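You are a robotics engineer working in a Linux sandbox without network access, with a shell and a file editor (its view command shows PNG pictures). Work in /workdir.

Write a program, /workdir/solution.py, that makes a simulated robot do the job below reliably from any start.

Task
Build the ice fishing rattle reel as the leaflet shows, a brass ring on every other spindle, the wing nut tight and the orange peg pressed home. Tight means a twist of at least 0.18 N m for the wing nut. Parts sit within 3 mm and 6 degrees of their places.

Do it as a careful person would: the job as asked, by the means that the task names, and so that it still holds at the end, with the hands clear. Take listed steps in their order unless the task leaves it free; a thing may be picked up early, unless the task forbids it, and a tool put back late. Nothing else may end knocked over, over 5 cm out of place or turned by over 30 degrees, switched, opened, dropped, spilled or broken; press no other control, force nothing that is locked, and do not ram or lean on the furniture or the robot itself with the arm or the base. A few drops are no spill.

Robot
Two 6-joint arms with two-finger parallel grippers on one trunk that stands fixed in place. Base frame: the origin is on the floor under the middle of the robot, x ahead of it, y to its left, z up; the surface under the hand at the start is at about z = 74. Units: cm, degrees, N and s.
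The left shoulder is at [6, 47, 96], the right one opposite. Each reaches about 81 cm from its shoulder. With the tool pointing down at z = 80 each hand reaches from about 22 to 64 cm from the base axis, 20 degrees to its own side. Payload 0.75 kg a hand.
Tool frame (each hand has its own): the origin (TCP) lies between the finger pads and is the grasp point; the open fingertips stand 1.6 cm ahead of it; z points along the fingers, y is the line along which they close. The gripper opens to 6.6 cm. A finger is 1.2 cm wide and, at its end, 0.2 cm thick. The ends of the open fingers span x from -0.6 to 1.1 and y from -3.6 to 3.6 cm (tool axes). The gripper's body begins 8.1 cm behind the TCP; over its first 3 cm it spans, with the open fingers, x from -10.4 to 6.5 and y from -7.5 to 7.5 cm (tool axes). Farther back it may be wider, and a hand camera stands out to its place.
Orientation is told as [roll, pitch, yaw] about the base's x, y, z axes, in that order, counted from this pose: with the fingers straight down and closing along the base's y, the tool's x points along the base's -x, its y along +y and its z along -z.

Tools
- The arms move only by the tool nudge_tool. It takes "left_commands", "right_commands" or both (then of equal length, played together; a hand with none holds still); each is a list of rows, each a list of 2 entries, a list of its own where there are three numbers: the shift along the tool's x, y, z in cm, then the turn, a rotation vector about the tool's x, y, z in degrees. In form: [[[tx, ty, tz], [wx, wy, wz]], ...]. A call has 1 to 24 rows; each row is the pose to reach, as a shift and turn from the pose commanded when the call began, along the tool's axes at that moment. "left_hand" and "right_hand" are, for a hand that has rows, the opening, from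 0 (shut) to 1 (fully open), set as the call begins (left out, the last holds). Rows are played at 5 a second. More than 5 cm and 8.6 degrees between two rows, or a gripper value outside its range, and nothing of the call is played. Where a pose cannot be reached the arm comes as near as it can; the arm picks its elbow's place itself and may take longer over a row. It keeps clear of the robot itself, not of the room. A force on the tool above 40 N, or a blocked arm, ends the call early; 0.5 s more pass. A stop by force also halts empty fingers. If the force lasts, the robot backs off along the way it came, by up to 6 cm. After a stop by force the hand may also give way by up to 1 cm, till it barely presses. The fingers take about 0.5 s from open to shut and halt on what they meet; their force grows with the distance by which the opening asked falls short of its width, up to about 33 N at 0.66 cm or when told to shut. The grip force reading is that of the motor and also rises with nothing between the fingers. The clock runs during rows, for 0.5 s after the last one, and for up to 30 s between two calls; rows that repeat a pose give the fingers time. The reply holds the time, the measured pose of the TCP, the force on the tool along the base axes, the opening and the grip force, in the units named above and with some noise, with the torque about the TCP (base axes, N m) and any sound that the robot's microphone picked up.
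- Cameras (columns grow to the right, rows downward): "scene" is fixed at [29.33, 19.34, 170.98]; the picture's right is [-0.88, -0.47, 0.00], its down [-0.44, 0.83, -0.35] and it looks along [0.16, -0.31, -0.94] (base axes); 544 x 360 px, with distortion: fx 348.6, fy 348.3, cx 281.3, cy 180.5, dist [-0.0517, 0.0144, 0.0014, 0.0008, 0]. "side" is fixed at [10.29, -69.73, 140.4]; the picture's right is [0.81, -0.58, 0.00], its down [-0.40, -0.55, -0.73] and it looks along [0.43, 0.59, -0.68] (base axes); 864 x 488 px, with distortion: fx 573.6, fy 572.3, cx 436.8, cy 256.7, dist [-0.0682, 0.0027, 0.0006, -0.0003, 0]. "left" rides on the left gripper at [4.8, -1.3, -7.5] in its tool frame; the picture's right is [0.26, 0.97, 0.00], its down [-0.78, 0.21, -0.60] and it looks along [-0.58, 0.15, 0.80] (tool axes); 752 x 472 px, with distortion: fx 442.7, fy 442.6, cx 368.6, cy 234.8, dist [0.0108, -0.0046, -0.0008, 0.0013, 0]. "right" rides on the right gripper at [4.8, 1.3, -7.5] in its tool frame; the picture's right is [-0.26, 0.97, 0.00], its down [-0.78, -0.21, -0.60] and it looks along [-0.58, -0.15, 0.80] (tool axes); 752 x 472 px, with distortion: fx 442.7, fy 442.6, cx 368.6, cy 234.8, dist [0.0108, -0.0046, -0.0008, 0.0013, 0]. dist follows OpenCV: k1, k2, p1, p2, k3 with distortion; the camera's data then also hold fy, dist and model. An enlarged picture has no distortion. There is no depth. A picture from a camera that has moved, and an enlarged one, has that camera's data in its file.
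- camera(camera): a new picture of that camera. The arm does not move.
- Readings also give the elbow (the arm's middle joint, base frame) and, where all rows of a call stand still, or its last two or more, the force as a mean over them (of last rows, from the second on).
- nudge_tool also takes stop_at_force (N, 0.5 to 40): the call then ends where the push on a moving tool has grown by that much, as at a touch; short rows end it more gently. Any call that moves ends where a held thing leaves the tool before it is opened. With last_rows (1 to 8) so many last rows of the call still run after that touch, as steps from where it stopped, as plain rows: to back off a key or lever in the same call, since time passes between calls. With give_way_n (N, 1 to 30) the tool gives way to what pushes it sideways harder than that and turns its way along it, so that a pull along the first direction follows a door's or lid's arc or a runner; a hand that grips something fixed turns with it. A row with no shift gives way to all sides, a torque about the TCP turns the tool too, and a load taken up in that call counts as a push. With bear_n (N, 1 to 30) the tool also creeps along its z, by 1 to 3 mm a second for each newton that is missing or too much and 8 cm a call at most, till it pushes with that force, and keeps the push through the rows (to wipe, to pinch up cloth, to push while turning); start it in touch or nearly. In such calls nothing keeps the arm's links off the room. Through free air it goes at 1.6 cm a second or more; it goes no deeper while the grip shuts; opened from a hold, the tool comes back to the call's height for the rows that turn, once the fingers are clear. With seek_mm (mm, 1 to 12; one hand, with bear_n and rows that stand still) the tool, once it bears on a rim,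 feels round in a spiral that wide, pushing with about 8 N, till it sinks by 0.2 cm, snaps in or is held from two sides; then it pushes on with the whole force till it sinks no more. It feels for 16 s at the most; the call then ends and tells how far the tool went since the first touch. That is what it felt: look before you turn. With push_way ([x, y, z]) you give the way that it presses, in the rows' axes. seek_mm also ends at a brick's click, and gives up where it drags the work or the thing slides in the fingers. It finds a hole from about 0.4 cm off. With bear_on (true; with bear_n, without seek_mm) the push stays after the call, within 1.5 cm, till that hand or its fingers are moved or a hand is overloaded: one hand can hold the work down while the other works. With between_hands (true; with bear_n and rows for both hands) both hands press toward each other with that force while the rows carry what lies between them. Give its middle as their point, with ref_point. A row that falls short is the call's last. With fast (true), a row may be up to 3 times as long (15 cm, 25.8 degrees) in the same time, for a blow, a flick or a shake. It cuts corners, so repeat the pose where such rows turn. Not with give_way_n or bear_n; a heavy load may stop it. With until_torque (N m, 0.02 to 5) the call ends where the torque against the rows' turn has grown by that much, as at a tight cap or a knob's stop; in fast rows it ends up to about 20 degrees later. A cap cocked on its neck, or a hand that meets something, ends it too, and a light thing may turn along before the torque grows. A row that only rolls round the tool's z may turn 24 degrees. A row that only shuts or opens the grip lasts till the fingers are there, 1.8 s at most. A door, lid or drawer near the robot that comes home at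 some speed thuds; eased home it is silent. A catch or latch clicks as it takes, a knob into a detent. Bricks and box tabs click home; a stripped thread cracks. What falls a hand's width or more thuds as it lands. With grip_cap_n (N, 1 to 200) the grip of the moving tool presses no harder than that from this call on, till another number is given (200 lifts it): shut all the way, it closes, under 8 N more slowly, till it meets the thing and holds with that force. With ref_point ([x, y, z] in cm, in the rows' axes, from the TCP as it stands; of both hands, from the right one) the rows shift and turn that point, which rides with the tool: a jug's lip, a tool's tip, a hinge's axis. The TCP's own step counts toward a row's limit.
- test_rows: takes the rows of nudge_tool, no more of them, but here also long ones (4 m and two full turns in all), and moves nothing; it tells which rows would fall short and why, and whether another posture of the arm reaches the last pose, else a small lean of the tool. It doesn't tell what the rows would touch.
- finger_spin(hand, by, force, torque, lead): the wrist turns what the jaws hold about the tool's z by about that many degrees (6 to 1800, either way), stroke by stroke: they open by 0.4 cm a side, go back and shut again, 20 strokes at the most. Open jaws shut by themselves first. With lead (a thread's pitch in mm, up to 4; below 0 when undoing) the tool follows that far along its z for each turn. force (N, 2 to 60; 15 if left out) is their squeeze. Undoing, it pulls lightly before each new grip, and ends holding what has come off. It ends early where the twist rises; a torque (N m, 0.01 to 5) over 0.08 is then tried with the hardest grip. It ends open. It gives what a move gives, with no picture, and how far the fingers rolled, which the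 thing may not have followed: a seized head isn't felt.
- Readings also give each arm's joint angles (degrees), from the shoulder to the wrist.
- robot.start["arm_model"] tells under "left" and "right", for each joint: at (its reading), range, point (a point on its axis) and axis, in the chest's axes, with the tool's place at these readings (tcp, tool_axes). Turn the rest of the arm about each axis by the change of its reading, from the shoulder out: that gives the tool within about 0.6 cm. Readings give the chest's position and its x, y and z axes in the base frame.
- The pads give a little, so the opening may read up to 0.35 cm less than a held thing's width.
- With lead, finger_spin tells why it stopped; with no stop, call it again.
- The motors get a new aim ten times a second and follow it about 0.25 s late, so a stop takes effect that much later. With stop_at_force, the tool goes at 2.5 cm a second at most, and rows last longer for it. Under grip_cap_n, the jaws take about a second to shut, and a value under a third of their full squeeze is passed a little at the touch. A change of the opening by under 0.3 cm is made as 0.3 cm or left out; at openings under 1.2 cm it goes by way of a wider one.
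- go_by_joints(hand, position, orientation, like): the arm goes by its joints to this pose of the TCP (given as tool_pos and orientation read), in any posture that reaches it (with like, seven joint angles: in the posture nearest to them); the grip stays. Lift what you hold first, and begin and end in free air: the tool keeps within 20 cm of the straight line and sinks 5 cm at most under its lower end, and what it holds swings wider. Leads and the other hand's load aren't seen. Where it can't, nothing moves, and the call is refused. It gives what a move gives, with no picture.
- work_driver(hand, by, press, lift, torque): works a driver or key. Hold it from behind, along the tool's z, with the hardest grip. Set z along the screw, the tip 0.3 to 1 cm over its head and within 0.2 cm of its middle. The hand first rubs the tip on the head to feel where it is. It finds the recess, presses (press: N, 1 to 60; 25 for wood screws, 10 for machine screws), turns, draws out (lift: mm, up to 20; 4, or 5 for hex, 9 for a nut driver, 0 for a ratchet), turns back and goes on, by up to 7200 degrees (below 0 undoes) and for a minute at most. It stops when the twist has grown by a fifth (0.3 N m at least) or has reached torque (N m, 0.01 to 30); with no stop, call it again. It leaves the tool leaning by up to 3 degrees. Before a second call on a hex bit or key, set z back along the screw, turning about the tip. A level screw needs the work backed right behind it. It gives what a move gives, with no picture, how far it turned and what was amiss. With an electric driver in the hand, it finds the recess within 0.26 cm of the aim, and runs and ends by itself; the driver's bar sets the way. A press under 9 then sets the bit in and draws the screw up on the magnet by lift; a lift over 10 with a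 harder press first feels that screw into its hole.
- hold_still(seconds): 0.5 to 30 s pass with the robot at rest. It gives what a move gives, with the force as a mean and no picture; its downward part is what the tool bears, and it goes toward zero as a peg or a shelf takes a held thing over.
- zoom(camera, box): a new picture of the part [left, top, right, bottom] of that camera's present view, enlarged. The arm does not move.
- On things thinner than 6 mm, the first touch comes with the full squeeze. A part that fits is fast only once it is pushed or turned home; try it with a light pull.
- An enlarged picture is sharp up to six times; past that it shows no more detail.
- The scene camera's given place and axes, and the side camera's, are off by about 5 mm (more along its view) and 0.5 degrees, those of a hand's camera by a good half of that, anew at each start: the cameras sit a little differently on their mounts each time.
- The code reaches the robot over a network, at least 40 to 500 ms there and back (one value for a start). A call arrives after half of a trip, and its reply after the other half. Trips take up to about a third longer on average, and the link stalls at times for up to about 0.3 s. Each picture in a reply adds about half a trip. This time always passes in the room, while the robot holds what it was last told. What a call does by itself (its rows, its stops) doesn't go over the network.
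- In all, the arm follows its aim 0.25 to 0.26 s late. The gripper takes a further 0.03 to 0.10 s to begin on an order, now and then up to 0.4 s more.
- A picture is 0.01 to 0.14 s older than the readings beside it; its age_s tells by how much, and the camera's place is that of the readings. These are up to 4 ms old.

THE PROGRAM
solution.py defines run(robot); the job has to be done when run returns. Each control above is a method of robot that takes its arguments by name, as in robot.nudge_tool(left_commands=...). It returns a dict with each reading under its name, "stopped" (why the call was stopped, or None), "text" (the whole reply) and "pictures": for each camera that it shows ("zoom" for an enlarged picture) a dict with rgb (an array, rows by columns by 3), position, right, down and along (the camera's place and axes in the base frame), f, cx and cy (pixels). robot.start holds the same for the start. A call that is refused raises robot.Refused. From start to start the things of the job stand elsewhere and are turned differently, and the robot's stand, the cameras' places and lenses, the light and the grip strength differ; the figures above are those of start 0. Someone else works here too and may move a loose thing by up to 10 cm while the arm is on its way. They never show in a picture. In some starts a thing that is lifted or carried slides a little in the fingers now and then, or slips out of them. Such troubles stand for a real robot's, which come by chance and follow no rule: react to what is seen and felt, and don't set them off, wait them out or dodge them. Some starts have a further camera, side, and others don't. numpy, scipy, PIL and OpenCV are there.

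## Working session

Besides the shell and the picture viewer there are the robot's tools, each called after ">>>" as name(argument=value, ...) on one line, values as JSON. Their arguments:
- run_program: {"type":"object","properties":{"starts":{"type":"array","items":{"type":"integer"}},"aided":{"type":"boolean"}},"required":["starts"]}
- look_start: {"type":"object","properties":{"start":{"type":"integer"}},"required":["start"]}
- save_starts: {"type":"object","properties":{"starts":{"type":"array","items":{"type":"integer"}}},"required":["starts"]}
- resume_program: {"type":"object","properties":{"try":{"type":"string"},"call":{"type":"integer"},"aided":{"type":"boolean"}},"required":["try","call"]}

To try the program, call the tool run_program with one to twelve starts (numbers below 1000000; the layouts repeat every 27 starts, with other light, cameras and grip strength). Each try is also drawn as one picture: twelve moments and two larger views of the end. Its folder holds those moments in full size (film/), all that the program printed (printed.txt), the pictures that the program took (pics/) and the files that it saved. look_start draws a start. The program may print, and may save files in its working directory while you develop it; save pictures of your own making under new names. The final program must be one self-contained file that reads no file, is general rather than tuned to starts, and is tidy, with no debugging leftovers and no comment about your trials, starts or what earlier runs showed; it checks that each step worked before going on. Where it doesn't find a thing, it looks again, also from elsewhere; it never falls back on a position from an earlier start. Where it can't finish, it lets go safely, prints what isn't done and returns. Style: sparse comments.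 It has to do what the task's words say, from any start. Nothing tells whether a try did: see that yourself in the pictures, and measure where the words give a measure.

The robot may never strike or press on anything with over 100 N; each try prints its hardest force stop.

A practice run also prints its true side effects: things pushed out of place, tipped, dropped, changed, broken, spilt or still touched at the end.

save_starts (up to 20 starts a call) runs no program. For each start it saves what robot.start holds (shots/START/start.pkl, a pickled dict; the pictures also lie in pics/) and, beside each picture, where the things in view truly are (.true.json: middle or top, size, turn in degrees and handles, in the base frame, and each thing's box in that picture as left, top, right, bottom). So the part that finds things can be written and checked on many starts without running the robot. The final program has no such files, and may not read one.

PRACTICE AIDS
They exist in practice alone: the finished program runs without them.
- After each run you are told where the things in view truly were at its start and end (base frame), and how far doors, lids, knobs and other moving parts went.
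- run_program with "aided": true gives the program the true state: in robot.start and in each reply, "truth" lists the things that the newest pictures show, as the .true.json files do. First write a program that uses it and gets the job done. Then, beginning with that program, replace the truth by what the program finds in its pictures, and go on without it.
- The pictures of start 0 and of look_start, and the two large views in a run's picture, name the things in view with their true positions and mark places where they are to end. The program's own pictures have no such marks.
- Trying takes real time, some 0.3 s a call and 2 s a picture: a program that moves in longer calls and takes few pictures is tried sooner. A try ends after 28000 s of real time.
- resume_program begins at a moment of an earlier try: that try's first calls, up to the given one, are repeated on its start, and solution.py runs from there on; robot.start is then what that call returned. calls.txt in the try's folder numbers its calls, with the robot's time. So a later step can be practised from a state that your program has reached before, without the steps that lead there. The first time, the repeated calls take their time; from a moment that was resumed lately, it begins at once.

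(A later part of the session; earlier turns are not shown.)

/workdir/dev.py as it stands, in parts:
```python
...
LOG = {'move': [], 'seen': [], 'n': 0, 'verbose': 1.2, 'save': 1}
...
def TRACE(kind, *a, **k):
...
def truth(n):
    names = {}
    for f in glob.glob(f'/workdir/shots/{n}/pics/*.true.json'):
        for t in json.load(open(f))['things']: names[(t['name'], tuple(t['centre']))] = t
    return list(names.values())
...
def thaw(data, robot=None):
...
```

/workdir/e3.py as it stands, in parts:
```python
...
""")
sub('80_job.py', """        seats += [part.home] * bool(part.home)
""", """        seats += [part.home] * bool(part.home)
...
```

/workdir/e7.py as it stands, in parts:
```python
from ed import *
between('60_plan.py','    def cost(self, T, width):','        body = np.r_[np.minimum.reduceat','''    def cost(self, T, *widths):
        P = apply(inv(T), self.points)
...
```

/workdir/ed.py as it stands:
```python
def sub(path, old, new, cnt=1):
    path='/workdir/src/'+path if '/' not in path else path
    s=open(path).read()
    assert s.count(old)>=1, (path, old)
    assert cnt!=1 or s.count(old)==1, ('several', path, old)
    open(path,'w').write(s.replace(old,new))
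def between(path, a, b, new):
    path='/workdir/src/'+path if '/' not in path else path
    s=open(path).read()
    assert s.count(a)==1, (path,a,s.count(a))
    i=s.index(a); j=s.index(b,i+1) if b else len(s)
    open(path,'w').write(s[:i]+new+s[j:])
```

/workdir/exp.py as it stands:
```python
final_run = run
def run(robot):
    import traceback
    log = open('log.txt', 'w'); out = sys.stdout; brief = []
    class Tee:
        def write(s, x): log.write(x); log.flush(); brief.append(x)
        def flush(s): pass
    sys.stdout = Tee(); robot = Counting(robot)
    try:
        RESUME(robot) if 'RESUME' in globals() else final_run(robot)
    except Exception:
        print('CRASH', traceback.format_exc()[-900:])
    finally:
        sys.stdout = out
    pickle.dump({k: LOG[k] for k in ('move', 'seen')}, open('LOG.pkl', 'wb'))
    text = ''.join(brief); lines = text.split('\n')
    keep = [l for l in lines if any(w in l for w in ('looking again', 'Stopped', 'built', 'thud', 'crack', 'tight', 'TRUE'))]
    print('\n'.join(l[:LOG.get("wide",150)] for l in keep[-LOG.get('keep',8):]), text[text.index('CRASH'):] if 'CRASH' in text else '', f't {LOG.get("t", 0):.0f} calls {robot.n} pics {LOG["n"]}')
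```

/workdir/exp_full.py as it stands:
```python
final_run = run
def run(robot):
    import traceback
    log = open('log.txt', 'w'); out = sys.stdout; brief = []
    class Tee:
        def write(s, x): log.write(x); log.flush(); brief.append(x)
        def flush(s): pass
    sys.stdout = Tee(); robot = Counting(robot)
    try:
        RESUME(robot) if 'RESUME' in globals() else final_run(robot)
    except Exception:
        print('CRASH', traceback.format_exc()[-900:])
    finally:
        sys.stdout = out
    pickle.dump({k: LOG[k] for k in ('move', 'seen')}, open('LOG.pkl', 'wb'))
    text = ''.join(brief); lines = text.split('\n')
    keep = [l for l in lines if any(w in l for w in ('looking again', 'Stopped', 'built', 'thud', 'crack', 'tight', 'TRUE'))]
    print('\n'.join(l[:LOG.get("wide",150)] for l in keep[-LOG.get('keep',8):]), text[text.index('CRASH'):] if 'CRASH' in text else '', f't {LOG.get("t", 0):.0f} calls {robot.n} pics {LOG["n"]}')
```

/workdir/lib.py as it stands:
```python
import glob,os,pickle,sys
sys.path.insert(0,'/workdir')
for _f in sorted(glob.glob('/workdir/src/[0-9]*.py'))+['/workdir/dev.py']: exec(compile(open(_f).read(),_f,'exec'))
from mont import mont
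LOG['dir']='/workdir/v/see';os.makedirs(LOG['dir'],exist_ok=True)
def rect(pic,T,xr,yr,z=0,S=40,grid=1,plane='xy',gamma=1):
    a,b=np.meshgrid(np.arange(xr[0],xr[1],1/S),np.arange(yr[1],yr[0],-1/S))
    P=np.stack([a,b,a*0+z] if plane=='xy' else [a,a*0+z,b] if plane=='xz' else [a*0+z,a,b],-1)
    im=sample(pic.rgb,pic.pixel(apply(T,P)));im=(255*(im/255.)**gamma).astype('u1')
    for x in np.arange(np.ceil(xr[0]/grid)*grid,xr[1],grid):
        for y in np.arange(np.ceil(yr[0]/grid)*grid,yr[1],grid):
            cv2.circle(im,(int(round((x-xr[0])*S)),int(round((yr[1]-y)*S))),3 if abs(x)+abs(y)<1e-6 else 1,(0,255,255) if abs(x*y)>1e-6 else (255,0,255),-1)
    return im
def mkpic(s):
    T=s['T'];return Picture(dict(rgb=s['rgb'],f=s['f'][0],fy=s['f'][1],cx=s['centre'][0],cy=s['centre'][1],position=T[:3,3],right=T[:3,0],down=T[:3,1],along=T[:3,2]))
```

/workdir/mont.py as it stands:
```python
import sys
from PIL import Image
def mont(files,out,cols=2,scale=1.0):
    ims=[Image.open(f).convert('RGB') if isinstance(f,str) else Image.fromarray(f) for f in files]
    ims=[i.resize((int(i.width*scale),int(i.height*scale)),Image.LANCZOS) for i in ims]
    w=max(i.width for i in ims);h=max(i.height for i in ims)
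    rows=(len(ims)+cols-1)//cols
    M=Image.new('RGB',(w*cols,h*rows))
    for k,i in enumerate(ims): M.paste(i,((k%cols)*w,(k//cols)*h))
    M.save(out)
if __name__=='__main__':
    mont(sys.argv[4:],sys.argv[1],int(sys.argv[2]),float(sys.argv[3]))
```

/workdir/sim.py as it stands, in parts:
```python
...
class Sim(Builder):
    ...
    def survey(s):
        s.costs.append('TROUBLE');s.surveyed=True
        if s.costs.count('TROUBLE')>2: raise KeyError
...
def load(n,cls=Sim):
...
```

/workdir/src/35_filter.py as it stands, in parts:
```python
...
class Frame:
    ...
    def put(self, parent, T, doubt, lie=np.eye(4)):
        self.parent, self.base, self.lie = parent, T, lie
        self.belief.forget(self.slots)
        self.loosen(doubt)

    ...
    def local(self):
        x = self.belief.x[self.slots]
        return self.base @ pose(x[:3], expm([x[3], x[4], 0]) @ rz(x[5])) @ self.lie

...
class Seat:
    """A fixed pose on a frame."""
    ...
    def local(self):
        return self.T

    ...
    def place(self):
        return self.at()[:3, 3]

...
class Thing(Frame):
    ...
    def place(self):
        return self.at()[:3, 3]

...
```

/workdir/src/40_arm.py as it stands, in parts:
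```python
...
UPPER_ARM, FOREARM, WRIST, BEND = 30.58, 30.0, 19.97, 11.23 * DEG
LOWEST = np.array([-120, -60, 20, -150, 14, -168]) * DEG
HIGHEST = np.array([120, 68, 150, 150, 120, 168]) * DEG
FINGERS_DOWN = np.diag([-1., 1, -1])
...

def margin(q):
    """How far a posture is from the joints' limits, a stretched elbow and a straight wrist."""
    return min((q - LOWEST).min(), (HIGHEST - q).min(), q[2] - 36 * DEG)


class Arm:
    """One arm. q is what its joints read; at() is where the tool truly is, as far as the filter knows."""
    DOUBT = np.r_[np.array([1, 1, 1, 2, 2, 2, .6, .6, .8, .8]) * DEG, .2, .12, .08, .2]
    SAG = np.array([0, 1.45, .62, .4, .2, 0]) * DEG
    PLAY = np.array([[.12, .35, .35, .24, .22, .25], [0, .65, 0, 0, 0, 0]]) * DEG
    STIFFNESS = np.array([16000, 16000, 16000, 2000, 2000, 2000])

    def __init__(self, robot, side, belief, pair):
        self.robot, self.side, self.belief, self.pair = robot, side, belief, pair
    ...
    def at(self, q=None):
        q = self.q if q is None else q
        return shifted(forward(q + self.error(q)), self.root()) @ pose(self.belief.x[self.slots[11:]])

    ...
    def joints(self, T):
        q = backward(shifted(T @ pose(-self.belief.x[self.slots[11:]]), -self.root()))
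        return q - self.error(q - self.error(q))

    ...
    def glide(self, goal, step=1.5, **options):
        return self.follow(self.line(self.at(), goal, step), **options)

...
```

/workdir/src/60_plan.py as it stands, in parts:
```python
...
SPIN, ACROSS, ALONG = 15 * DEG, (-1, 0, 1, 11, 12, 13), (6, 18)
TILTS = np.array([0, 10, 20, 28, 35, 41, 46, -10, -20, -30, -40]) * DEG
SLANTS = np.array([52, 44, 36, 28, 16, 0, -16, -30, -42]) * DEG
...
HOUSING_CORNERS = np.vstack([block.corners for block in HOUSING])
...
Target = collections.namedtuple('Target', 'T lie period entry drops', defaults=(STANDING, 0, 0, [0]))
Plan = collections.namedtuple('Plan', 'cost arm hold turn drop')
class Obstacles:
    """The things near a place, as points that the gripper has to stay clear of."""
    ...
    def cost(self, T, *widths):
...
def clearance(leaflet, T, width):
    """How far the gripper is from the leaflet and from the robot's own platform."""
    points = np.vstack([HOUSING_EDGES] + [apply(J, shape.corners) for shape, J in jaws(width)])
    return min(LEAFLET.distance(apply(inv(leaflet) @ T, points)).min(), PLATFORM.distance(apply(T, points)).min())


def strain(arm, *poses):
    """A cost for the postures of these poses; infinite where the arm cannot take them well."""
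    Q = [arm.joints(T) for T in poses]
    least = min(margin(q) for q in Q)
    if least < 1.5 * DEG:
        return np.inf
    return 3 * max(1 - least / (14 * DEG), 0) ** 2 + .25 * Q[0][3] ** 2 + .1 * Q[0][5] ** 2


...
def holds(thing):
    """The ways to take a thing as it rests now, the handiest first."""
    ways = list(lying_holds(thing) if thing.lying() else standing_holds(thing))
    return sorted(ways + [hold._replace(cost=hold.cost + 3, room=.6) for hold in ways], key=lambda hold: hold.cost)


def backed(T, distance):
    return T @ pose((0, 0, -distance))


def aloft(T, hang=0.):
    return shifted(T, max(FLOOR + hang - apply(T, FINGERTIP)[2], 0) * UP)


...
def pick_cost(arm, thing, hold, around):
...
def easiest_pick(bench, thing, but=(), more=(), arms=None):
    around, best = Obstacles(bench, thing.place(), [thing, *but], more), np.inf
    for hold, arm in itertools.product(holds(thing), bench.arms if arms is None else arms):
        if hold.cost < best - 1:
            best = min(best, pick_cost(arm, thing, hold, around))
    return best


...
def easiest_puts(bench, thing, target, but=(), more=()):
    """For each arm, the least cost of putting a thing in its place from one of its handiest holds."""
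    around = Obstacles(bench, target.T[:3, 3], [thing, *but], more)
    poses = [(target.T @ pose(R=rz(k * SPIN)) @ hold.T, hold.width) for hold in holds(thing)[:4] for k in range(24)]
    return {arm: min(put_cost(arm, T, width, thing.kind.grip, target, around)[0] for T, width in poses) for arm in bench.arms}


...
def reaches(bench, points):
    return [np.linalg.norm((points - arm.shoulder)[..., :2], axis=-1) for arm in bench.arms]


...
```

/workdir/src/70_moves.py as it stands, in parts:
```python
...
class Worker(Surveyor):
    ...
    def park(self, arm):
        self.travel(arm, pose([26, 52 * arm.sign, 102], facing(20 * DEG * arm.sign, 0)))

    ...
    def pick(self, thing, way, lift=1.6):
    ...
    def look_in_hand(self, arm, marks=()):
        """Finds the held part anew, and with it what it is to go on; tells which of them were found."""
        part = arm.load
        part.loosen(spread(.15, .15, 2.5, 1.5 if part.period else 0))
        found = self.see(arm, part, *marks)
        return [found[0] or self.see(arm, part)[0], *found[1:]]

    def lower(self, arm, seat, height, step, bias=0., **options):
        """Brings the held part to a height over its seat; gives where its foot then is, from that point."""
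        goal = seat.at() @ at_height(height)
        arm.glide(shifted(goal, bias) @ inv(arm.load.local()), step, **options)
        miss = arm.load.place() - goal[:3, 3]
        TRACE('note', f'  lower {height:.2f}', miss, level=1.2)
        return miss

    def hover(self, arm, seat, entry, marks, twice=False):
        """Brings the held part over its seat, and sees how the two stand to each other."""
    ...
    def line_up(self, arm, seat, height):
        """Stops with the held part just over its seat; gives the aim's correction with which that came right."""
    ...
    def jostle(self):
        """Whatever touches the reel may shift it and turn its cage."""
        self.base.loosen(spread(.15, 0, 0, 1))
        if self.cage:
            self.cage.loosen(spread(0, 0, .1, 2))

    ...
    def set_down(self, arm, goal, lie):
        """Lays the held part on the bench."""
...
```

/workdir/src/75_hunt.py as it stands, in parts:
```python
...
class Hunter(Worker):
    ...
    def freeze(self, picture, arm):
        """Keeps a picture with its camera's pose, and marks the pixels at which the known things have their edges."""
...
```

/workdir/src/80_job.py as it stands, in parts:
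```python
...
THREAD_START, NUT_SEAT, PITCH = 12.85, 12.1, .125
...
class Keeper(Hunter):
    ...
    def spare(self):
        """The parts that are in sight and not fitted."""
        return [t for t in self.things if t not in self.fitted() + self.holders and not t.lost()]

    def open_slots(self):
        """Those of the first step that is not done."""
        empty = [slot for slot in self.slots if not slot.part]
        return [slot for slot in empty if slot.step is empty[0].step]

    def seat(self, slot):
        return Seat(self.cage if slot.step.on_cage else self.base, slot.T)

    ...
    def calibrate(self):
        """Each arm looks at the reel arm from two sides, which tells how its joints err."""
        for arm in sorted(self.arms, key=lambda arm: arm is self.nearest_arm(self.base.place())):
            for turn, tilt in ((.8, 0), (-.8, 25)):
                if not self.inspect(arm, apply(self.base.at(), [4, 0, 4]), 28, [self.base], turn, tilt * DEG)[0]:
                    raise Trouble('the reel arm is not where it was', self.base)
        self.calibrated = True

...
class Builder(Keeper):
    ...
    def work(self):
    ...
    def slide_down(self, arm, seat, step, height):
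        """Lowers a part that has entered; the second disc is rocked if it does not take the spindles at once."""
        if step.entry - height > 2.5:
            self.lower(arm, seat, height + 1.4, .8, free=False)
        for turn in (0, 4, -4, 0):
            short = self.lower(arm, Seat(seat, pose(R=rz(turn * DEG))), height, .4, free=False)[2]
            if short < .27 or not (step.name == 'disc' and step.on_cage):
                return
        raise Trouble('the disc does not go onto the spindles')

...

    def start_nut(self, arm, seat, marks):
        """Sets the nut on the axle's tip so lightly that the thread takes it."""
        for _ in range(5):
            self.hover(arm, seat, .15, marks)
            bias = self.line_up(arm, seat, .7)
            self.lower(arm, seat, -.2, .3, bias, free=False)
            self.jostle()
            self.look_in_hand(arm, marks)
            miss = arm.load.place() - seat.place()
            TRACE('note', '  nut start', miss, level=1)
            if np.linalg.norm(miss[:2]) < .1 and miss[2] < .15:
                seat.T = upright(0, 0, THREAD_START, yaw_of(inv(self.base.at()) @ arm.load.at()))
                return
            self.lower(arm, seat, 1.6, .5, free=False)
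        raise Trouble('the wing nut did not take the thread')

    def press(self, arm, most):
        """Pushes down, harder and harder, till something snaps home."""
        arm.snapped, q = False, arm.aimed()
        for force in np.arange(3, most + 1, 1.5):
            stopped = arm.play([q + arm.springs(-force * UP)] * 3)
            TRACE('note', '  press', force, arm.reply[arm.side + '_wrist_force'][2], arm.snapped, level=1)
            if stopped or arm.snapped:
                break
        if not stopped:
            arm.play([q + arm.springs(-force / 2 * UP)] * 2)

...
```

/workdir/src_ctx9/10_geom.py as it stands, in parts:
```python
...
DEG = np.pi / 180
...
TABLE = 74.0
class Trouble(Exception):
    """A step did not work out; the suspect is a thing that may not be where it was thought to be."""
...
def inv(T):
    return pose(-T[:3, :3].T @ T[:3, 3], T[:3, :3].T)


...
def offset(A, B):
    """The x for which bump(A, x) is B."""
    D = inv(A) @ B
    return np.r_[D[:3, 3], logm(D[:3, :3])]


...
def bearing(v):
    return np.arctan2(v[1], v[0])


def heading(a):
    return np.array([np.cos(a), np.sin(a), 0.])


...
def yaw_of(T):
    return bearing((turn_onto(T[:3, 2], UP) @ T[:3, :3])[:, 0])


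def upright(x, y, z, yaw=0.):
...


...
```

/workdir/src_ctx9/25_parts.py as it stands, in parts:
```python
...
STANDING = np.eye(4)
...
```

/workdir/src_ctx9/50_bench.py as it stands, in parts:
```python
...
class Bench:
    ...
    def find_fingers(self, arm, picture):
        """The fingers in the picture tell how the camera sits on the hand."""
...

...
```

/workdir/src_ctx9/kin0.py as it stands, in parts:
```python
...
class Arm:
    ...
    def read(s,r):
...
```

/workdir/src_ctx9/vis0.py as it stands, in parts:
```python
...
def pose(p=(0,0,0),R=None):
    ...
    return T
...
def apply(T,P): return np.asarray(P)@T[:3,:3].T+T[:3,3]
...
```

View /workdir/runs/054_start333/film.png

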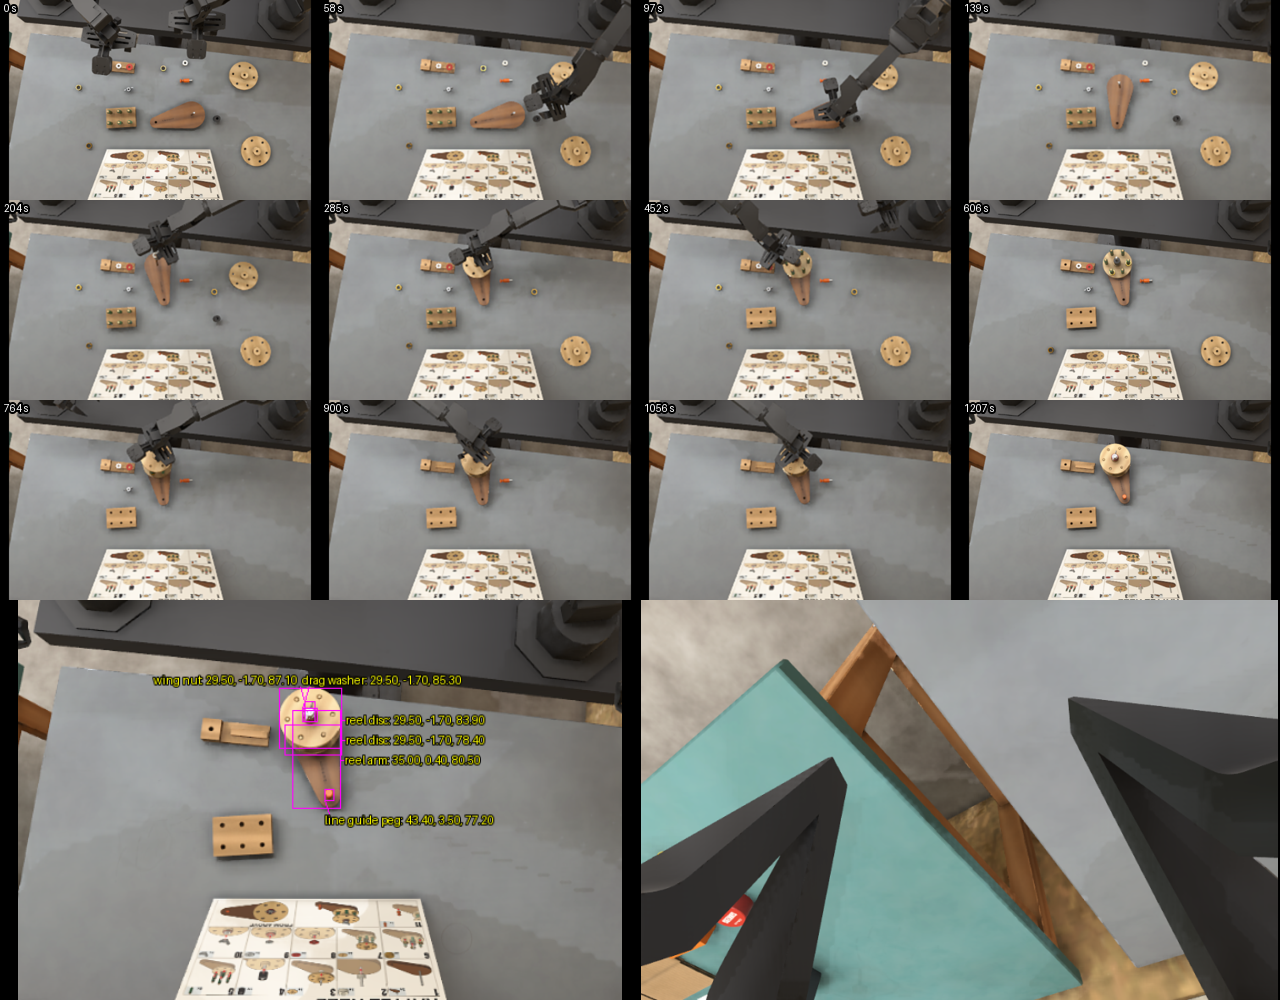

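```bash
cd /workdir && grep -B7 -A12 "looking again" runs/054_start328/log.txt | cut -c1-160; echo; grep -B32 -A22 "looking again" runs/054_start334/log.txt | cut -c1-160; grep -h "  tight" runs/05[04]_*/log.txt runs/04[89]*/log.txt| awk '{print $(NF-1),$NF}' | tr '\n' ' '; grep -l crack runs/*/log.txt
```

```text
  lower 1.00 [0.02 0.01 0.06]
  seated spacer [ 0.   -0.03  0.14] 0.3
== call 67 t 203 pic 15 audit
== call 67 t 203 pic 15 mount disc
MOUNT disc (39,38) l tilt 10 w 3.0+1.4 hc 0.0 drop 1.2 cost 1.2
  land [-0.01  0.02  0.03]
  gripped disc 0.0 [ 0.   -0.02 -0.03]
the fingers did not close on the disc; looking again
== call 73 t 226 pic 16 survey
  [-] MISS disc share 0.18 odd 1.2
STOCK lost: [] located []
  [17] MISS disc share 0.15 odd 6.2
  [17] MISS disc share 0.13 odd 16.7
  [18] MISS disc share 0.09 odd 14.7
  [18] MISS disc share 0.11 odd 14.1
STOCK lost: [] located [('disc', array([40.58, 44.82, 74.  ]))]
== call 92 t 267 pic 19 audit
== call 92 t 267 pic 19 mount disc
MOUNT disc (55,39) l tilt 20 w 3.0+1.4 hc 0.0 drop 1.2 cost 0.6
  land [-0.03  0.11 -0.07]

  [59] seen wing nut share 0.61 odd 0.5 [0.03 0.06 0.01] [0.03 0.   0.49]
  land [-0.06 -0.04  0.07]
  gripped wing nut 1.5 [ 0.06  0.04 -0.07]
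  doubt wing nut 0.097 [np.True_, np.True_]
  lower 0.70 [ 0.07  0.04 -0.01]
  lower -0.20 [ 0.05 -0.09  0.43]
  nut start [-0.09  0.07  0.17]
  lower 1.60 [-0.15  0.2  -0.3 ]
  doubt wing nut 0.122 [True, np.True_]
  doubt far 0.048
  lower 0.70 [0.03 0.04 0.05]
  lower -0.20 [-0.   -0.08  0.33]
  nut start [-0.04  0.1   0.09]
  lower 1.60 [-0.02  0.01 -0.06]
  doubt wing nut 0.115 [True, np.True_]
  doubt far 0.046
  lower 0.70 [-0.05 -0.02  0.08]
  lower -0.20 [ 0.01 -0.1   0.33]
  nut start [-0.04  0.1   0.11]
  lower 1.60 [0.03 0.03 0.02]
  doubt wing nut 0.111 [True, np.True_]
  doubt far 0.045
  lower 0.70 [ 0.05  0.05 -0.06]
  lower -0.20 [ 0.04 -0.08  0.35]
  nut start [-0.05  0.11  0.11]
  lower 1.60 [0.03 0.01 0.11]
  doubt wing nut 0.124 [True, np.True_]
  doubt far 0.047
  lower 0.70 [ 0.03  0.03 -0.05]
  lower -0.20 [ 0.15 -0.07  0.53]
  nut start [-0.03  0.19  0.17]
  lower 1.60 [-0.01  0.04 -0.  ]
the wing nut did not take the thread; looking again
== call 310 t 693 pic 73 survey
SHIFT wing nut (29,3) l tilt 36 w 1.4+1.4 hc 0.0 drop 0 cost 0.6 to [39.64 20.  ] standing
  [74] MISS wing nut share 0.62 odd 0.6
  [74] seen wing nut share 0.59 odd 0.4 [ 0.02  0.03 -0.  ] [ 0.34 -0.53  0.87]
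STOCK lost: [] located []
== call 326 t 719 pic 74 audit
== call 326 t 719 pic 74 mount wing nut
MOUNT wing nut (40,20) l tilt 10 w 3.9+1.4 hc 0.0 drop 0 cost 0.3
  land [-0.03  0.06 -0.04]
  gripped wing nut 3.68 [-0.05 -0.05  0.04]
  doubt wing nut 0.05 [np.True_, np.True_]
  lower 0.70 [-0.08 -0.13  0.01]
  lower -0.20 [0.14 0.12 0.04]
  nut start [ 0.04  0.03 -0.01]
  seated wing nut [ 0.01  0.01 -0.02] 0.4
== call 340 t 749 pic 78 screw_down
  nut at [ 0.01  0.02 12.81] base [29.28  3.63]
    land [ 0.03 -0.02  0.01]
  stroke 0 188 1.6 0.05 False
    land [-0.15  0.1   0.05]
  stroke 1 180 1.58 0.04 False
    land [ 0.02 -0.02  0.02]
0.37, 0.39] 0.4, 0.43] 0.33, 0.5] 0.37, 0.44] 0.42, 0.42] 0.37, 0.37] 0.37, 0.37] 0.38, 0.44] 0.38, 0.38] 0.43, 0.43] 0.38, 0.39] 0.37, 0.39] 0.41, 0.44] 0.38, 0.39] 0.41, 0.41] 0.44, 0.37] 0.37, 0.37] 0.24, 0.52] 0.38, 0.38] 0.43, 0.41] 0.37, 0.38] 0.38, 0.39] 0.44, 0.48] 0.38, 0.37] 0.38, 0.45] 0.29, 0.68] 
```

```bash
cd /workdir && python mont.py v/a.jpg 3 0.6 runs/054_start334/see0{59,60,61,62,64,67}.jpg; grep -h -A0 "nut start" runs/05[04]_*/log.txt runs/04[89]*/log.txt | tr -d '\n' | sed 's/nut start//g'
```

```text
   [-0.05 -0.01  0.03]--   [-0.07  0.07  0.07]--   [-0.01  0.01  0.01]--   [ 0.03 -0.15 -0.04]--   [ 0.1  -0.09  0.02]--   [ 0.06 -0.05 -0.  ]--   [ 0.04 -0.01  0.  ]--   [0.02 0.06 0.  ]--   [-0.12  0.    0.09]--   [ 0.04 -0.01  0.07]--   [ 0.02 -0.06 -0.01]--   [0.04 0.08 0.02]--   [-0.02  0.02  0.02]--   [ 0.06 -0.13 -0.02]--   [0.18 0.01 0.07]--   [-0.04 -0.01  0.17]--   [0.03 0.04 0.06]--   [ 0.07  0.04 -0.02]--   [-0.03  0.02  0.03]--   [ 0.06 -0.03 -0.  ]--   [0.07 0.01 0.12]--   [-0.    0.02  0.06]--   [ 0.04  0.02 -0.01]--   [-0.09  0.07  0.17]--   [-0.04  0.1   0.09]--   [-0.04  0.1   0.11]--   [-0.05  0.11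  0.11]--   [-0.03  0.19  0.17]--   [ 0.04  0.03 -0.01]--   [0.06 0.1  0.02]--   [ 0.05 -0.01 -0.01]--   [ 0.03  0.05 -0.02]--   [ 0.12 -0.03 -0.01]--   [ 0.04  0.02 -0.02]--   [-0.02 -0.07  0.03]--   [0.05 0.03 0.01]--   [ 0.01 -0.08  0.11]--   [0.02 0.02 0.08]--   [-0.11  0.14  0.12]
```

View /workdir/v/a.jpg

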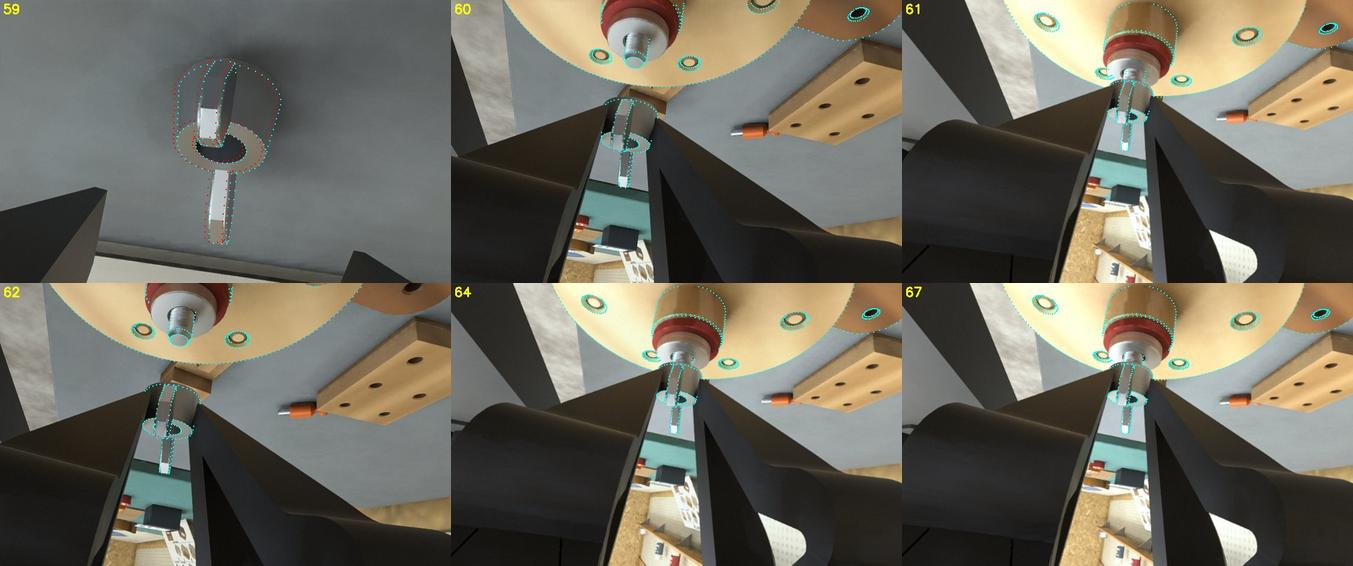

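```bash
cd /workdir && cat > g3.py <<'EOF'
from sim import *
b=load(286);b.costs=[];b.surveyed=b.calibrated=True
try: b.work()
except KeyError: pass
open('v/l16.pkl','wb').write(freeze((b,)))
r=[t for t in b.spare() if t.name=='ring'][0]
print(r.place(),reaches(b,r.place()),easiest_pick(b,r),easiest_pick(b,r,[t for t in b.things]))
print([(t.name,t.place().round(0)) for t in b.things if np.linalg.norm(t.place()-r.place())<16])
s=b.open_slots()[0];print(b.seat(s).place(),easiest_puts(b,r,Target(b.seat(s).at(),STANDING,0,s.step.entry,s.step.drops)))
EOF
python g3.py; ls runs | grep "313\|340\|286"
```

```text
SITE [40.82 -9.  ] 107 from [ 47.65 -11.8 ] 92 cost 5.6 tried 18
SHIFT wing nut (35,-3) l tilt 10 w 3.9+1.4 hc 0.0 drop 0 cost 0.3 to [46.82 36.  ] standing
there is no way to put the ring on; looking again
SITE [40.82 -9.  ] 107 from [40.82 -9.  ] 107 cost 2.3 tried 1
there is no way to put the ring on; looking again
SITE [40.82 -9.  ] 107 from [40.82 -9.  ] 107 cost 2.3 tried 1
there is no way to put the ring on; looking again
[63.38  3.78 74.  ] [np.float64(71.84028683910165), np.float64(76.62241101462119)] inf inf
[('disc', array([60., 15., 74.])), ('ring', array([63.,  4., 74.]))]
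[36.42 -9.15 78.2 ] {<lib.Arm object at 0x7f6d47022120>: inf, <lib.Arm object at 0x7f6d6026ca50>: np.float64(1.1382846726430165)}
039_start286
048_start313
```

```bash
cd /workdir && grep "MOUNT ring\|built\|Stopped\|looking" runs/048_start313/log.txt | cut -c1-120; cat > g3.py <<'EOF'
from sim import *
b,=thaw(open('v/l16.pkl','rb').read())
print([t['centre'] for t in truth(16) if 'ring' in t['name']], b.leaflet.place(), yaw_of(b.leaflet.at())/DEG)
r=[t for t in b.spare() if t.name=='ring'][0];arm=b.arms[0]
for h in holds(r):
    T=r.at()@h.T
    if h.room>1 and margin(arm.joints(T))>-2*DEG:
        view=backed(T,5)
        print(round(bearing(T[:3,2])/DEG),round(np.arccos(-T[2,2])/DEG),np.array([margin(arm.joints(X))/DEG for X in (T,view,aloft(view),aloft(T,.1))]),round(clearance(b.leaflet.at(),T,3.7),1),apply(T,HOUSING_CORNERS)[:,2].min()-74, Obstacles(b,r.place(),[r]).cost(T,2.3,3.7))
EOF
python g3.py
```

```text
the sleeve is not where it was; looking again
MOUNT ring (58,-12) r tilt 20 w 2.3+1.4 hc 0.0 drop 3 cost 1.4
MOUNT ring (61,-19) r tilt 20 w 2.3+1.4 hc 0.0 drop 1 cost 0.9
MOUNT ring (63,4) l tilt 41 w 2.3+1.4 hc 0.4 drop 0 cost 4.7
a spindle has left its place; looking again
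Stopped: Singular matrix. Not done: spindle (1 to fit), disc (1 to fit), washer (1 to fit), collar (1 to fit), wing nut 
[[63.0, 4.0, 74.6], [61.0, -18.3, 74.6], [58.1, -12.0, 74.6]] [69.31  0.72 73.58] 1.0287250621842876
-45 41 [-0.14  9.64 21.59  3.38] 4.2 2.831284153800226 0.42044322498563846
-30 41 [-0.02  9.24 21.27  3.65] 4.5 2.831284153800226 0.3758467074636381
-60 46 [-1.69 10.78 20.71  4.96] 4.0 1.9522449300068985 inf
-45 46 [ 2.28  0.75 11.99 13.52] 4.2 1.9522449300068985 1.6792512610198913
-30 46 [ 2.38  0.13 11.56 13.75] 4.6 1.9522449300068985 1.4684187095509784
-15 46 [-1.31 11.1  21.07  5.78] 5.0 1.9522449300068985 0.002280546710046026
-45 40 [ 0.12 10.38  5.25  2.01] 4.2 1.823804311829619 1.6994540707341905
-30 40 [0.24 8.66 3.38 0.47] 4.5 1.823804311829619 0.031044920529834142
```

```bash
cd /workdir && grep -A16 CRASH runs/048_start313/log.txt | cut -c1-170 | head -30; grep -l CRASH runs/0[45]*/log.txt; cat > g4.py <<'EOF'
from lib import *
d=[]
for n in range(27):
    for t in truth(n):
        c=np.array(t['centre']);d.append((round(min(np.hypot(c[0]-6,c[1]-s*47) for s in (1,-1)),1),n,t['name'],c[:2].tolist()))
print(*sorted(d)[::-1][:10],sep='\n');print(sorted(d,key=lambda e:e[3][0])[:8])
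EOF
python g4.py
```

```text
CRASH  File "solution.py", line 1793, in rummage
    leads = self.leads(picture, arm, part, place) + leads[:2]
            ~~~~~~~~~~^^^^^^^^^^^^^^^^^^^^^^^^^^^
  File "solution.py", line 1755, in leads
    T, _, share = picture.fit(part.shape, T, T, S, cover)
                  ~~~~~~~~~~~^^^^^^^^^^^^^^^^^^^^^^^^^^^^
  File "solution.py", line 457, in fit
    prior, floor = np.linalg.inv(spread), self.floor()
                   ~~~~~~~~~~~~~^^^^^^^^
    ainv = _umath_linalg.inv(a, signature=signature)
    raise LinAlgError("Singular matrix")
numpy.linalg.LinAlgError: Singular matrix

Stopped: Singular matrix. Not done: spindle (1 to fit), disc (1 to fit), washer (1 to fit), collar (1 to fit), wing nut (1 to fit), peg (1 to fit), tightening the wing nu
runs/045_start304/log.txt
runs/046_start304/log.txt
runs/048_start309/log.txt
runs/048_start313/log.txt
runs/048_start314/log.txt
runs/051_start304/log.txt
(np.float64(71.4), 16, 'rattle ring', [63.0, 4.0])
(np.float64(68.6), 5, 'rattle ring', [66.9, -15.4])
(np.float64(68.6), 0, 'rattle ring', [65.8, -13.3])
(np.float64(67.7), 8, 'rattle ring', [59.0, -4.9])
(np.float64(66.9), 11, 'cage spindle', [56.1, 2.6])
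(np.float64(66.5), 11, 'cage spindle', [53.7, -0.6])
(np.float64(66.2), 5, 'cage spindle', [60.5, -9.5])
(np.float64(66.0), 15, 'nylon spacer', [65.6, 18.6])
(np.float64(66.0), 13, 'rattle ring', [61.1, -10.7])
(np.float64(66.0), 2, 'rattle ring', [63.9, -15.3])
[(np.float64(41.1), 7, 'nylon spacer', [22.5, 9.4]), (np.float64(45.4), 19, 'hub sleeve', [22.5, 4.7]), (np.float64(38.2), 10, 'rattle ring', [22.6, -12.6]), (np.float64(36.7), 6, 'drag washer', [22.9, -14.4]), (np.float64(26.2), 21, 'steel collar', [23.0, -27.1]), (np.float64(29.8), 21, 'drag washer', [23.1, -22.6]), (np.float64(44.4), 19, 'rattle ring', [23.2, -6.1]), (np.float64(37.1), 14, 'drag washer', [23.9, -14.5])]
```

```bash
cd /workdir && cat > e1.py <<'EOF'
from ed import *
sub('60_plan.py','TILTS = np.array([0, 10, 20, 28, 35, 41, 46, -10, -20, -30, -40]) * DEG','TILTS = np.array([0, 10, 20, 28, 35, 40, 43, 46, 49, -10, -20, -30, -40]) * DEG')
sub('80_job.py','if short < .27 or not','if short < .4 or not')
between('80_job.py','    def start_nut','    def press','''    def start_nut(self, arm, seat, marks):
        """Sets the nut on the axle's tip so lightly that the thread takes it."""
        correction = np.zeros(3)
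        for _ in range(5):
            self.hover(arm, seat, .15, marks)
            bias = self.line_up(arm, seat, .7)
            self.lower(arm, seat, -.2, .3, bias + correction, free=False)
            self.jostle()
            self.look_in_hand(arm, marks)
            miss = arm.load.place() - seat.place()
            TRACE('note', '  nut start', miss, level=1)
            if miss[2] < .15 and np.linalg.norm(miss[:2]) < (.17 if miss[2] < .04 else .1):
                seat.T = upright(0, 0, THREAD_START, yaw_of(inv(self.base.at()) @ arm.load.at()))
                return
            correction -= .6 * miss.clip(-.2, .2)
            self.lower(arm, seat, 1.6, .5, free=False)
        raise Trouble('the wing nut did not take the thread')

''')
EOF
PYTHONPATH=/workdir python e1.py; cat > g3.py <<'EOF'
from sim import *
b,=thaw(open('v/l16.pkl','rb').read())
r=[t for t in b.spare() if t.name=='ring'][0];arm=b.arms[0]
for d in np.arange(69,75,.5):
    row=[]
    for a in (-37,-33,-30):
        r.put(None,pose(np.r_[(arm.shoulder+d*heading(a*DEG))[:2],74]),np.zeros(6));b.leaflet=Seat(b.scene,inv(b.scene.at())@pose((90,0,74)))
        row.append(easiest_pick(b,r,b.things))
    print(d,np.array(row))
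EOF
python g3.py; cat mk.sh
```

```text
69.0 [1.41 1.29 1.44]
69.5 [1.39 1.58 1.62]
70.0 [1.71 1.62 1.6 ]
70.5 [2.11 2.   1.98]
71.0 [2.21 2.47 2.45]
71.5 [2.67 2.54 2.51]
72.0 [inf inf inf]
72.5 [inf inf inf]
73.0 [inf inf inf]
73.5 [inf inf inf]
74.0 [inf inf inf]
74.5 [inf inf inf]
#!/bin/bash
cd /workdir; cat src/[0-9]*.py dev.py ${1:-exp.py} > solution.py; python -m py_compile solution.py && echo ok
```

```bash
cd /workdir && python - <<'EOF'
import pickle
s=pickle.load(open('shots/0/start.pkl','rb'))
print([j['range'] for j in s['arm_model']['left']['joints']] if 'joints' in s['arm_model']['left'] else s['arm_model']['left'])
EOF
cat > e1.py <<'EOF'
from ed import *
sub('40_arm.py','''LOWEST = np.array([-120, -60, 20, -150, 14, -168]) * DEG''','''LOWEST = np.array([-120, -60, 28, -150, 7, -168]) * DEG''')
between('40_arm.py','def margin','class Arm','''def margin(q, ease=0.):
    """How far a posture is from the joints' limits, and from within ease of a stretched elbow or a straight wrist."""
    return min((q - LOWEST - [0, 0, ease, 0, ease, 0]).min(), (HIGHEST - q).min())


''')
sub('60_plan.py','''    least = min(margin(q) for q in Q)
    if least < 1.5 * DEG:
        return np.inf
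''','''    if min(margin(q) for q in Q) < 1.5 * DEG:
        return np.inf
    least = min(margin(q, 8 * DEG) for q in Q)
''')
EOF
PYTHONPATH=/workdir python e1.py; grep -n "margin(\|LOWEST" src/[0-9]*.py | grep -v "def \|shows"; python g3.py; cat > exp_far.py <<'EOF'

def RESUME(robot):
    b=Builder(robot)
    for arm in b.arms: b.find_fingers(arm,arm.first);b.park(arm)
    b.survey();b.calibrate();LOG['keep']=40
    part=min(b.parts['ring'],key=lambda t:np.linalg.norm(t.place()-[63,4,74]));arm=b.arms[0]
    for k in range(6):
        try:
            if not b.surveyed: b.survey()
            around=Obstacles(b,part.place(),[part])
            c,hold=min([(pick_cost(arm,part,h,around),h) for h in holds(part)],key=lambda w:w[0])
            d=reaches(b,part.place())[0]
            if c==np.inf: print('TRUE inf',d);break
            b.pick(part,Plan(0,arm,hold,0,0));w=arm.width;q=arm.q/DEG
            arm.glide(aloft(arm.at()),2.5);ok=b.look_in_hand(arm)
            x=offset(inv(hold.T),part.local())
            print('TRUE d %.1f cost %.1f tilt %.0f'%(d,c,np.arccos(-hold.T[2,2])/DEG),w,ok[0],x[:3],q.round(0))
            a=bearing(part.place()-arm.shoulder)
            goal=upright(*(arm.shoulder+(d+.5)*heading(a))[:2],TABLE,yaw_of(part.at()))
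            b.set_down(arm,goal,STANDING);b.park(arm)
        except Trouble as t:
            print('TRUE fail',t,arm.width);b.surveyed=False;b.suspect=t.suspect
EOF
cat exp_far.py exp_full.py > exp.py; ./mk.sh
```

```text
{'at': [61.3, 21.31, 0.0, 62.88, -0.02, 96.81, 61.0], 'range': [[-175.0, 175.0], [-104.0, 70.0], [0.0, 0.0], [2.0, 178.0], [-175.0, 175.0], [-105.0, 126.0], [-175.0, 175.0]], 'point': [[6.0, 47.0, -4.81], [6.0, 47.0, 0.0], [6.0, 47.0, 0.0], [13.9, 32.57, 25.78], [23.45, 15.12, 27.81], [28.23, 6.39, 28.82], [28.14, 6.55, 18.35]], 'axis': [[0.0, 0.0, -1.0], [0.8772, 0.4802, 0.0], [0.0, 0.0, 0.0], [0.8772, 0.4802, 0.0], [-0.4777, 0.8727, -0.1012], [0.8772, 0.4802, 0.0003], [0.0081, -0.0154, 0.9998]], 'slides': [False, False, False, False, False, False, False], 'tcp': [28.08, 6.7, 8.85], 'tool_axes': [[-1.0, 0.0044, 0.0074], [0.0045, 0.9999, 0.0154], [-0.0073, 0.0154, -0.9999]]}
src/40_arm.py:4:LOWEST = np.array([-120, -60, 28, -150, 7, -168]) * DEG
src/40_arm.py:37:    return min((q - LOWEST - [0, 0, ease, 0, ease, 0]).min(), (HIGHEST - q).min())
src/60_plan.py:53:    if min(margin(q) for q in Q) < 1.5 * DEG:
src/60_plan.py:55:    least = min(margin(q, 8 * DEG) for q in Q)
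69.0 [1.56 1.29 1.44]
69.5 [1.43 1.58 1.62]
70.0 [1.71 1.62 1.66]
70.5 [2.11 2.   1.98]
71.0 [2.28 2.47 2.45]
71.5 [2.67 2.6  2.73]
72.0 [3.62 4.26 5.06]
72.5 [6.26  inf  inf]
73.0 [inf inf inf]
73.5 [inf inf inf]
74.0 [inf inf inf]
74.5 [inf inf inf]
ok
```

>>> run_program(starts=[313])

```text
start 313: the program ran to its end; ended at 131 s after 56 calls; force stops 0; side effects: none; picture: runs/055_start313/film.png
truly, at the start (base frame, cm): reel arm middle [46.9, -5.9, 80.5], turned 93.0 degrees; nylon spacer middle [26.7, 14.8, 74.6], turned -154.0 degrees; reel disc middle [41.7, 20.9, 75.2], turned -7.0 degrees; reel disc middle [59.6, 15.2, 75.2], turned 94.0 degrees; hub sleeve middle [26.0, 3.6, 75.6], turned -144.0 degrees; cage spindle middle [41.9, -23.4, 78.5], turned -68.0 degrees; cage spindle middle [45.9, -21.7, 78.5], turned -68.0 degrees; cage spindle middle [43.3, -27.1, 78.5], turned -68.0 degrees; cage spindle middle [47.4, -25.4, 78.5], turned -68.0 degrees; cage spindle middle [44.8, -30.8, 78.5], turned -68.0 degrees; cage spindle middle [48.9, -29.2, 78.5], turned -68.0 degrees; rattle ring middle [63.0, 4.0, 74.6], turned 72.0 degrees; rattle ring middle [61.0, -18.3, 74.6], turned -69.0 degrees; rattle ring middle [58.1, -12.0, 74.6], turned 49.0 degrees; drag washer middle [33.3, -18.3, 76.2], turned -103.0 degrees; steel collar middle [32.4, -22.7, 76.2], turned -103.0 degrees
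truly, at the end (base frame, cm): reel arm middle [46.9, -5.9, 80.5], turned 93.0 degrees; nylon spacer middle [26.7, 14.8, 74.6], turned -154.0 degrees; reel disc middle [41.7, 20.9, 75.2], turned -7.0 degrees; reel disc middle [59.6, 15.2, 75.2], turned 94.0 degrees; hub sleeve middle [26.0, 3.6, 75.6], turned -144.0 degrees; cage spindle middle [41.9, -23.4, 78.5], turned -68.0 degrees; cage spindle middle [45.9, -21.7, 78.5], turned -68.0 degrees; cage spindle middle [43.3, -27.1, 78.5], turned -68.0 degrees; cage spindle middle [47.4, -25.4, 78.5], turned -68.0 degrees; cage spindle middle [44.8, -30.8, 78.5], turned -68.0 degrees; cage spindle middle [48.9, -29.2, 78.5], turned -68.0 degrees; rattle ring middle [63.9, 3.8, 74.6], turned 72.0 degrees; rattle ring middle [61.0, -18.3, 74.6], turned -69.0 degrees; rattle ring middle [58.1, -12.0, 74.6], turned 49.0 degrees; drag washer middle [33.3, -18.3, 76.2], turned -103.0 degrees; steel collar middle [32.4, -22.7, 76.2], turned -103.0 degrees
TRUE d 71.5 cost 5.2 tilt 46 2.18 True [ 0.05 -0.03  0.07] [-36.  64.  51. -18.  22.  23.]
TRUE d 72.0 cost 5.1 tilt 46 2.14 True [ 0.21 -0.11  0.07] [-40.  64.  51.  21.  21. -27.]
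TRUE inf 72.41363430450792  t 131 calls 56 pics 12
```

```bash
cd /workdir && sed -i 's/HIGHEST = np.array(\[120, 68, /HIGHEST = np.array([120, 70, /' src/40_arm.py && sed -i 's/np.arange(69,75,.5)/np.arange(71,74.5,.5)/' g3.py && python g3.py && cat > final.py <<'EOF'
"""Builds the tidy file: src without the TRACE lines."""
import ast,glob,re,sys
text=''.join(open(f).read().rstrip('\n')+'\n\n\n' for f in sorted(glob.glob('/workdir/src/[0-9]*.py')))
lines=[l for l in text.split('\n') if not l.lstrip().startswith('TRACE(')]
text=re.sub(r'\n{4,}','\n\n\n','\n'.join(lines)).rstrip('\n')+'\n'
ast.parse(text)
assert 'TRACE' not in text and 'LOG' not in text
open(sys.argv[1] if len(sys.argv)>1 else '/workdir/solution.py','w').write(text)
print(text.count('\n'),'lines; longest',max(map(len,text.split('\n'))))
EOF
python final.py v/final.py; python -m pyflakes v/final.py 2>&1 | head; cp exp_full.py exp.py; ./mk.sh; cp -r src src_ctx10
```

```text
71.0 [1.93 1.82 1.8 ]
71.5 [2.05 2.29 2.28]
72.0 [2.48 2.34 2.35]
72.5 [3.24 2.99 3.42]
73.0 [5.39 7.31  inf]
73.5 [inf inf inf]
74.0 [inf inf inf]
2413 lines; longest 135
python3.13: No module named pyflakes
ok
```

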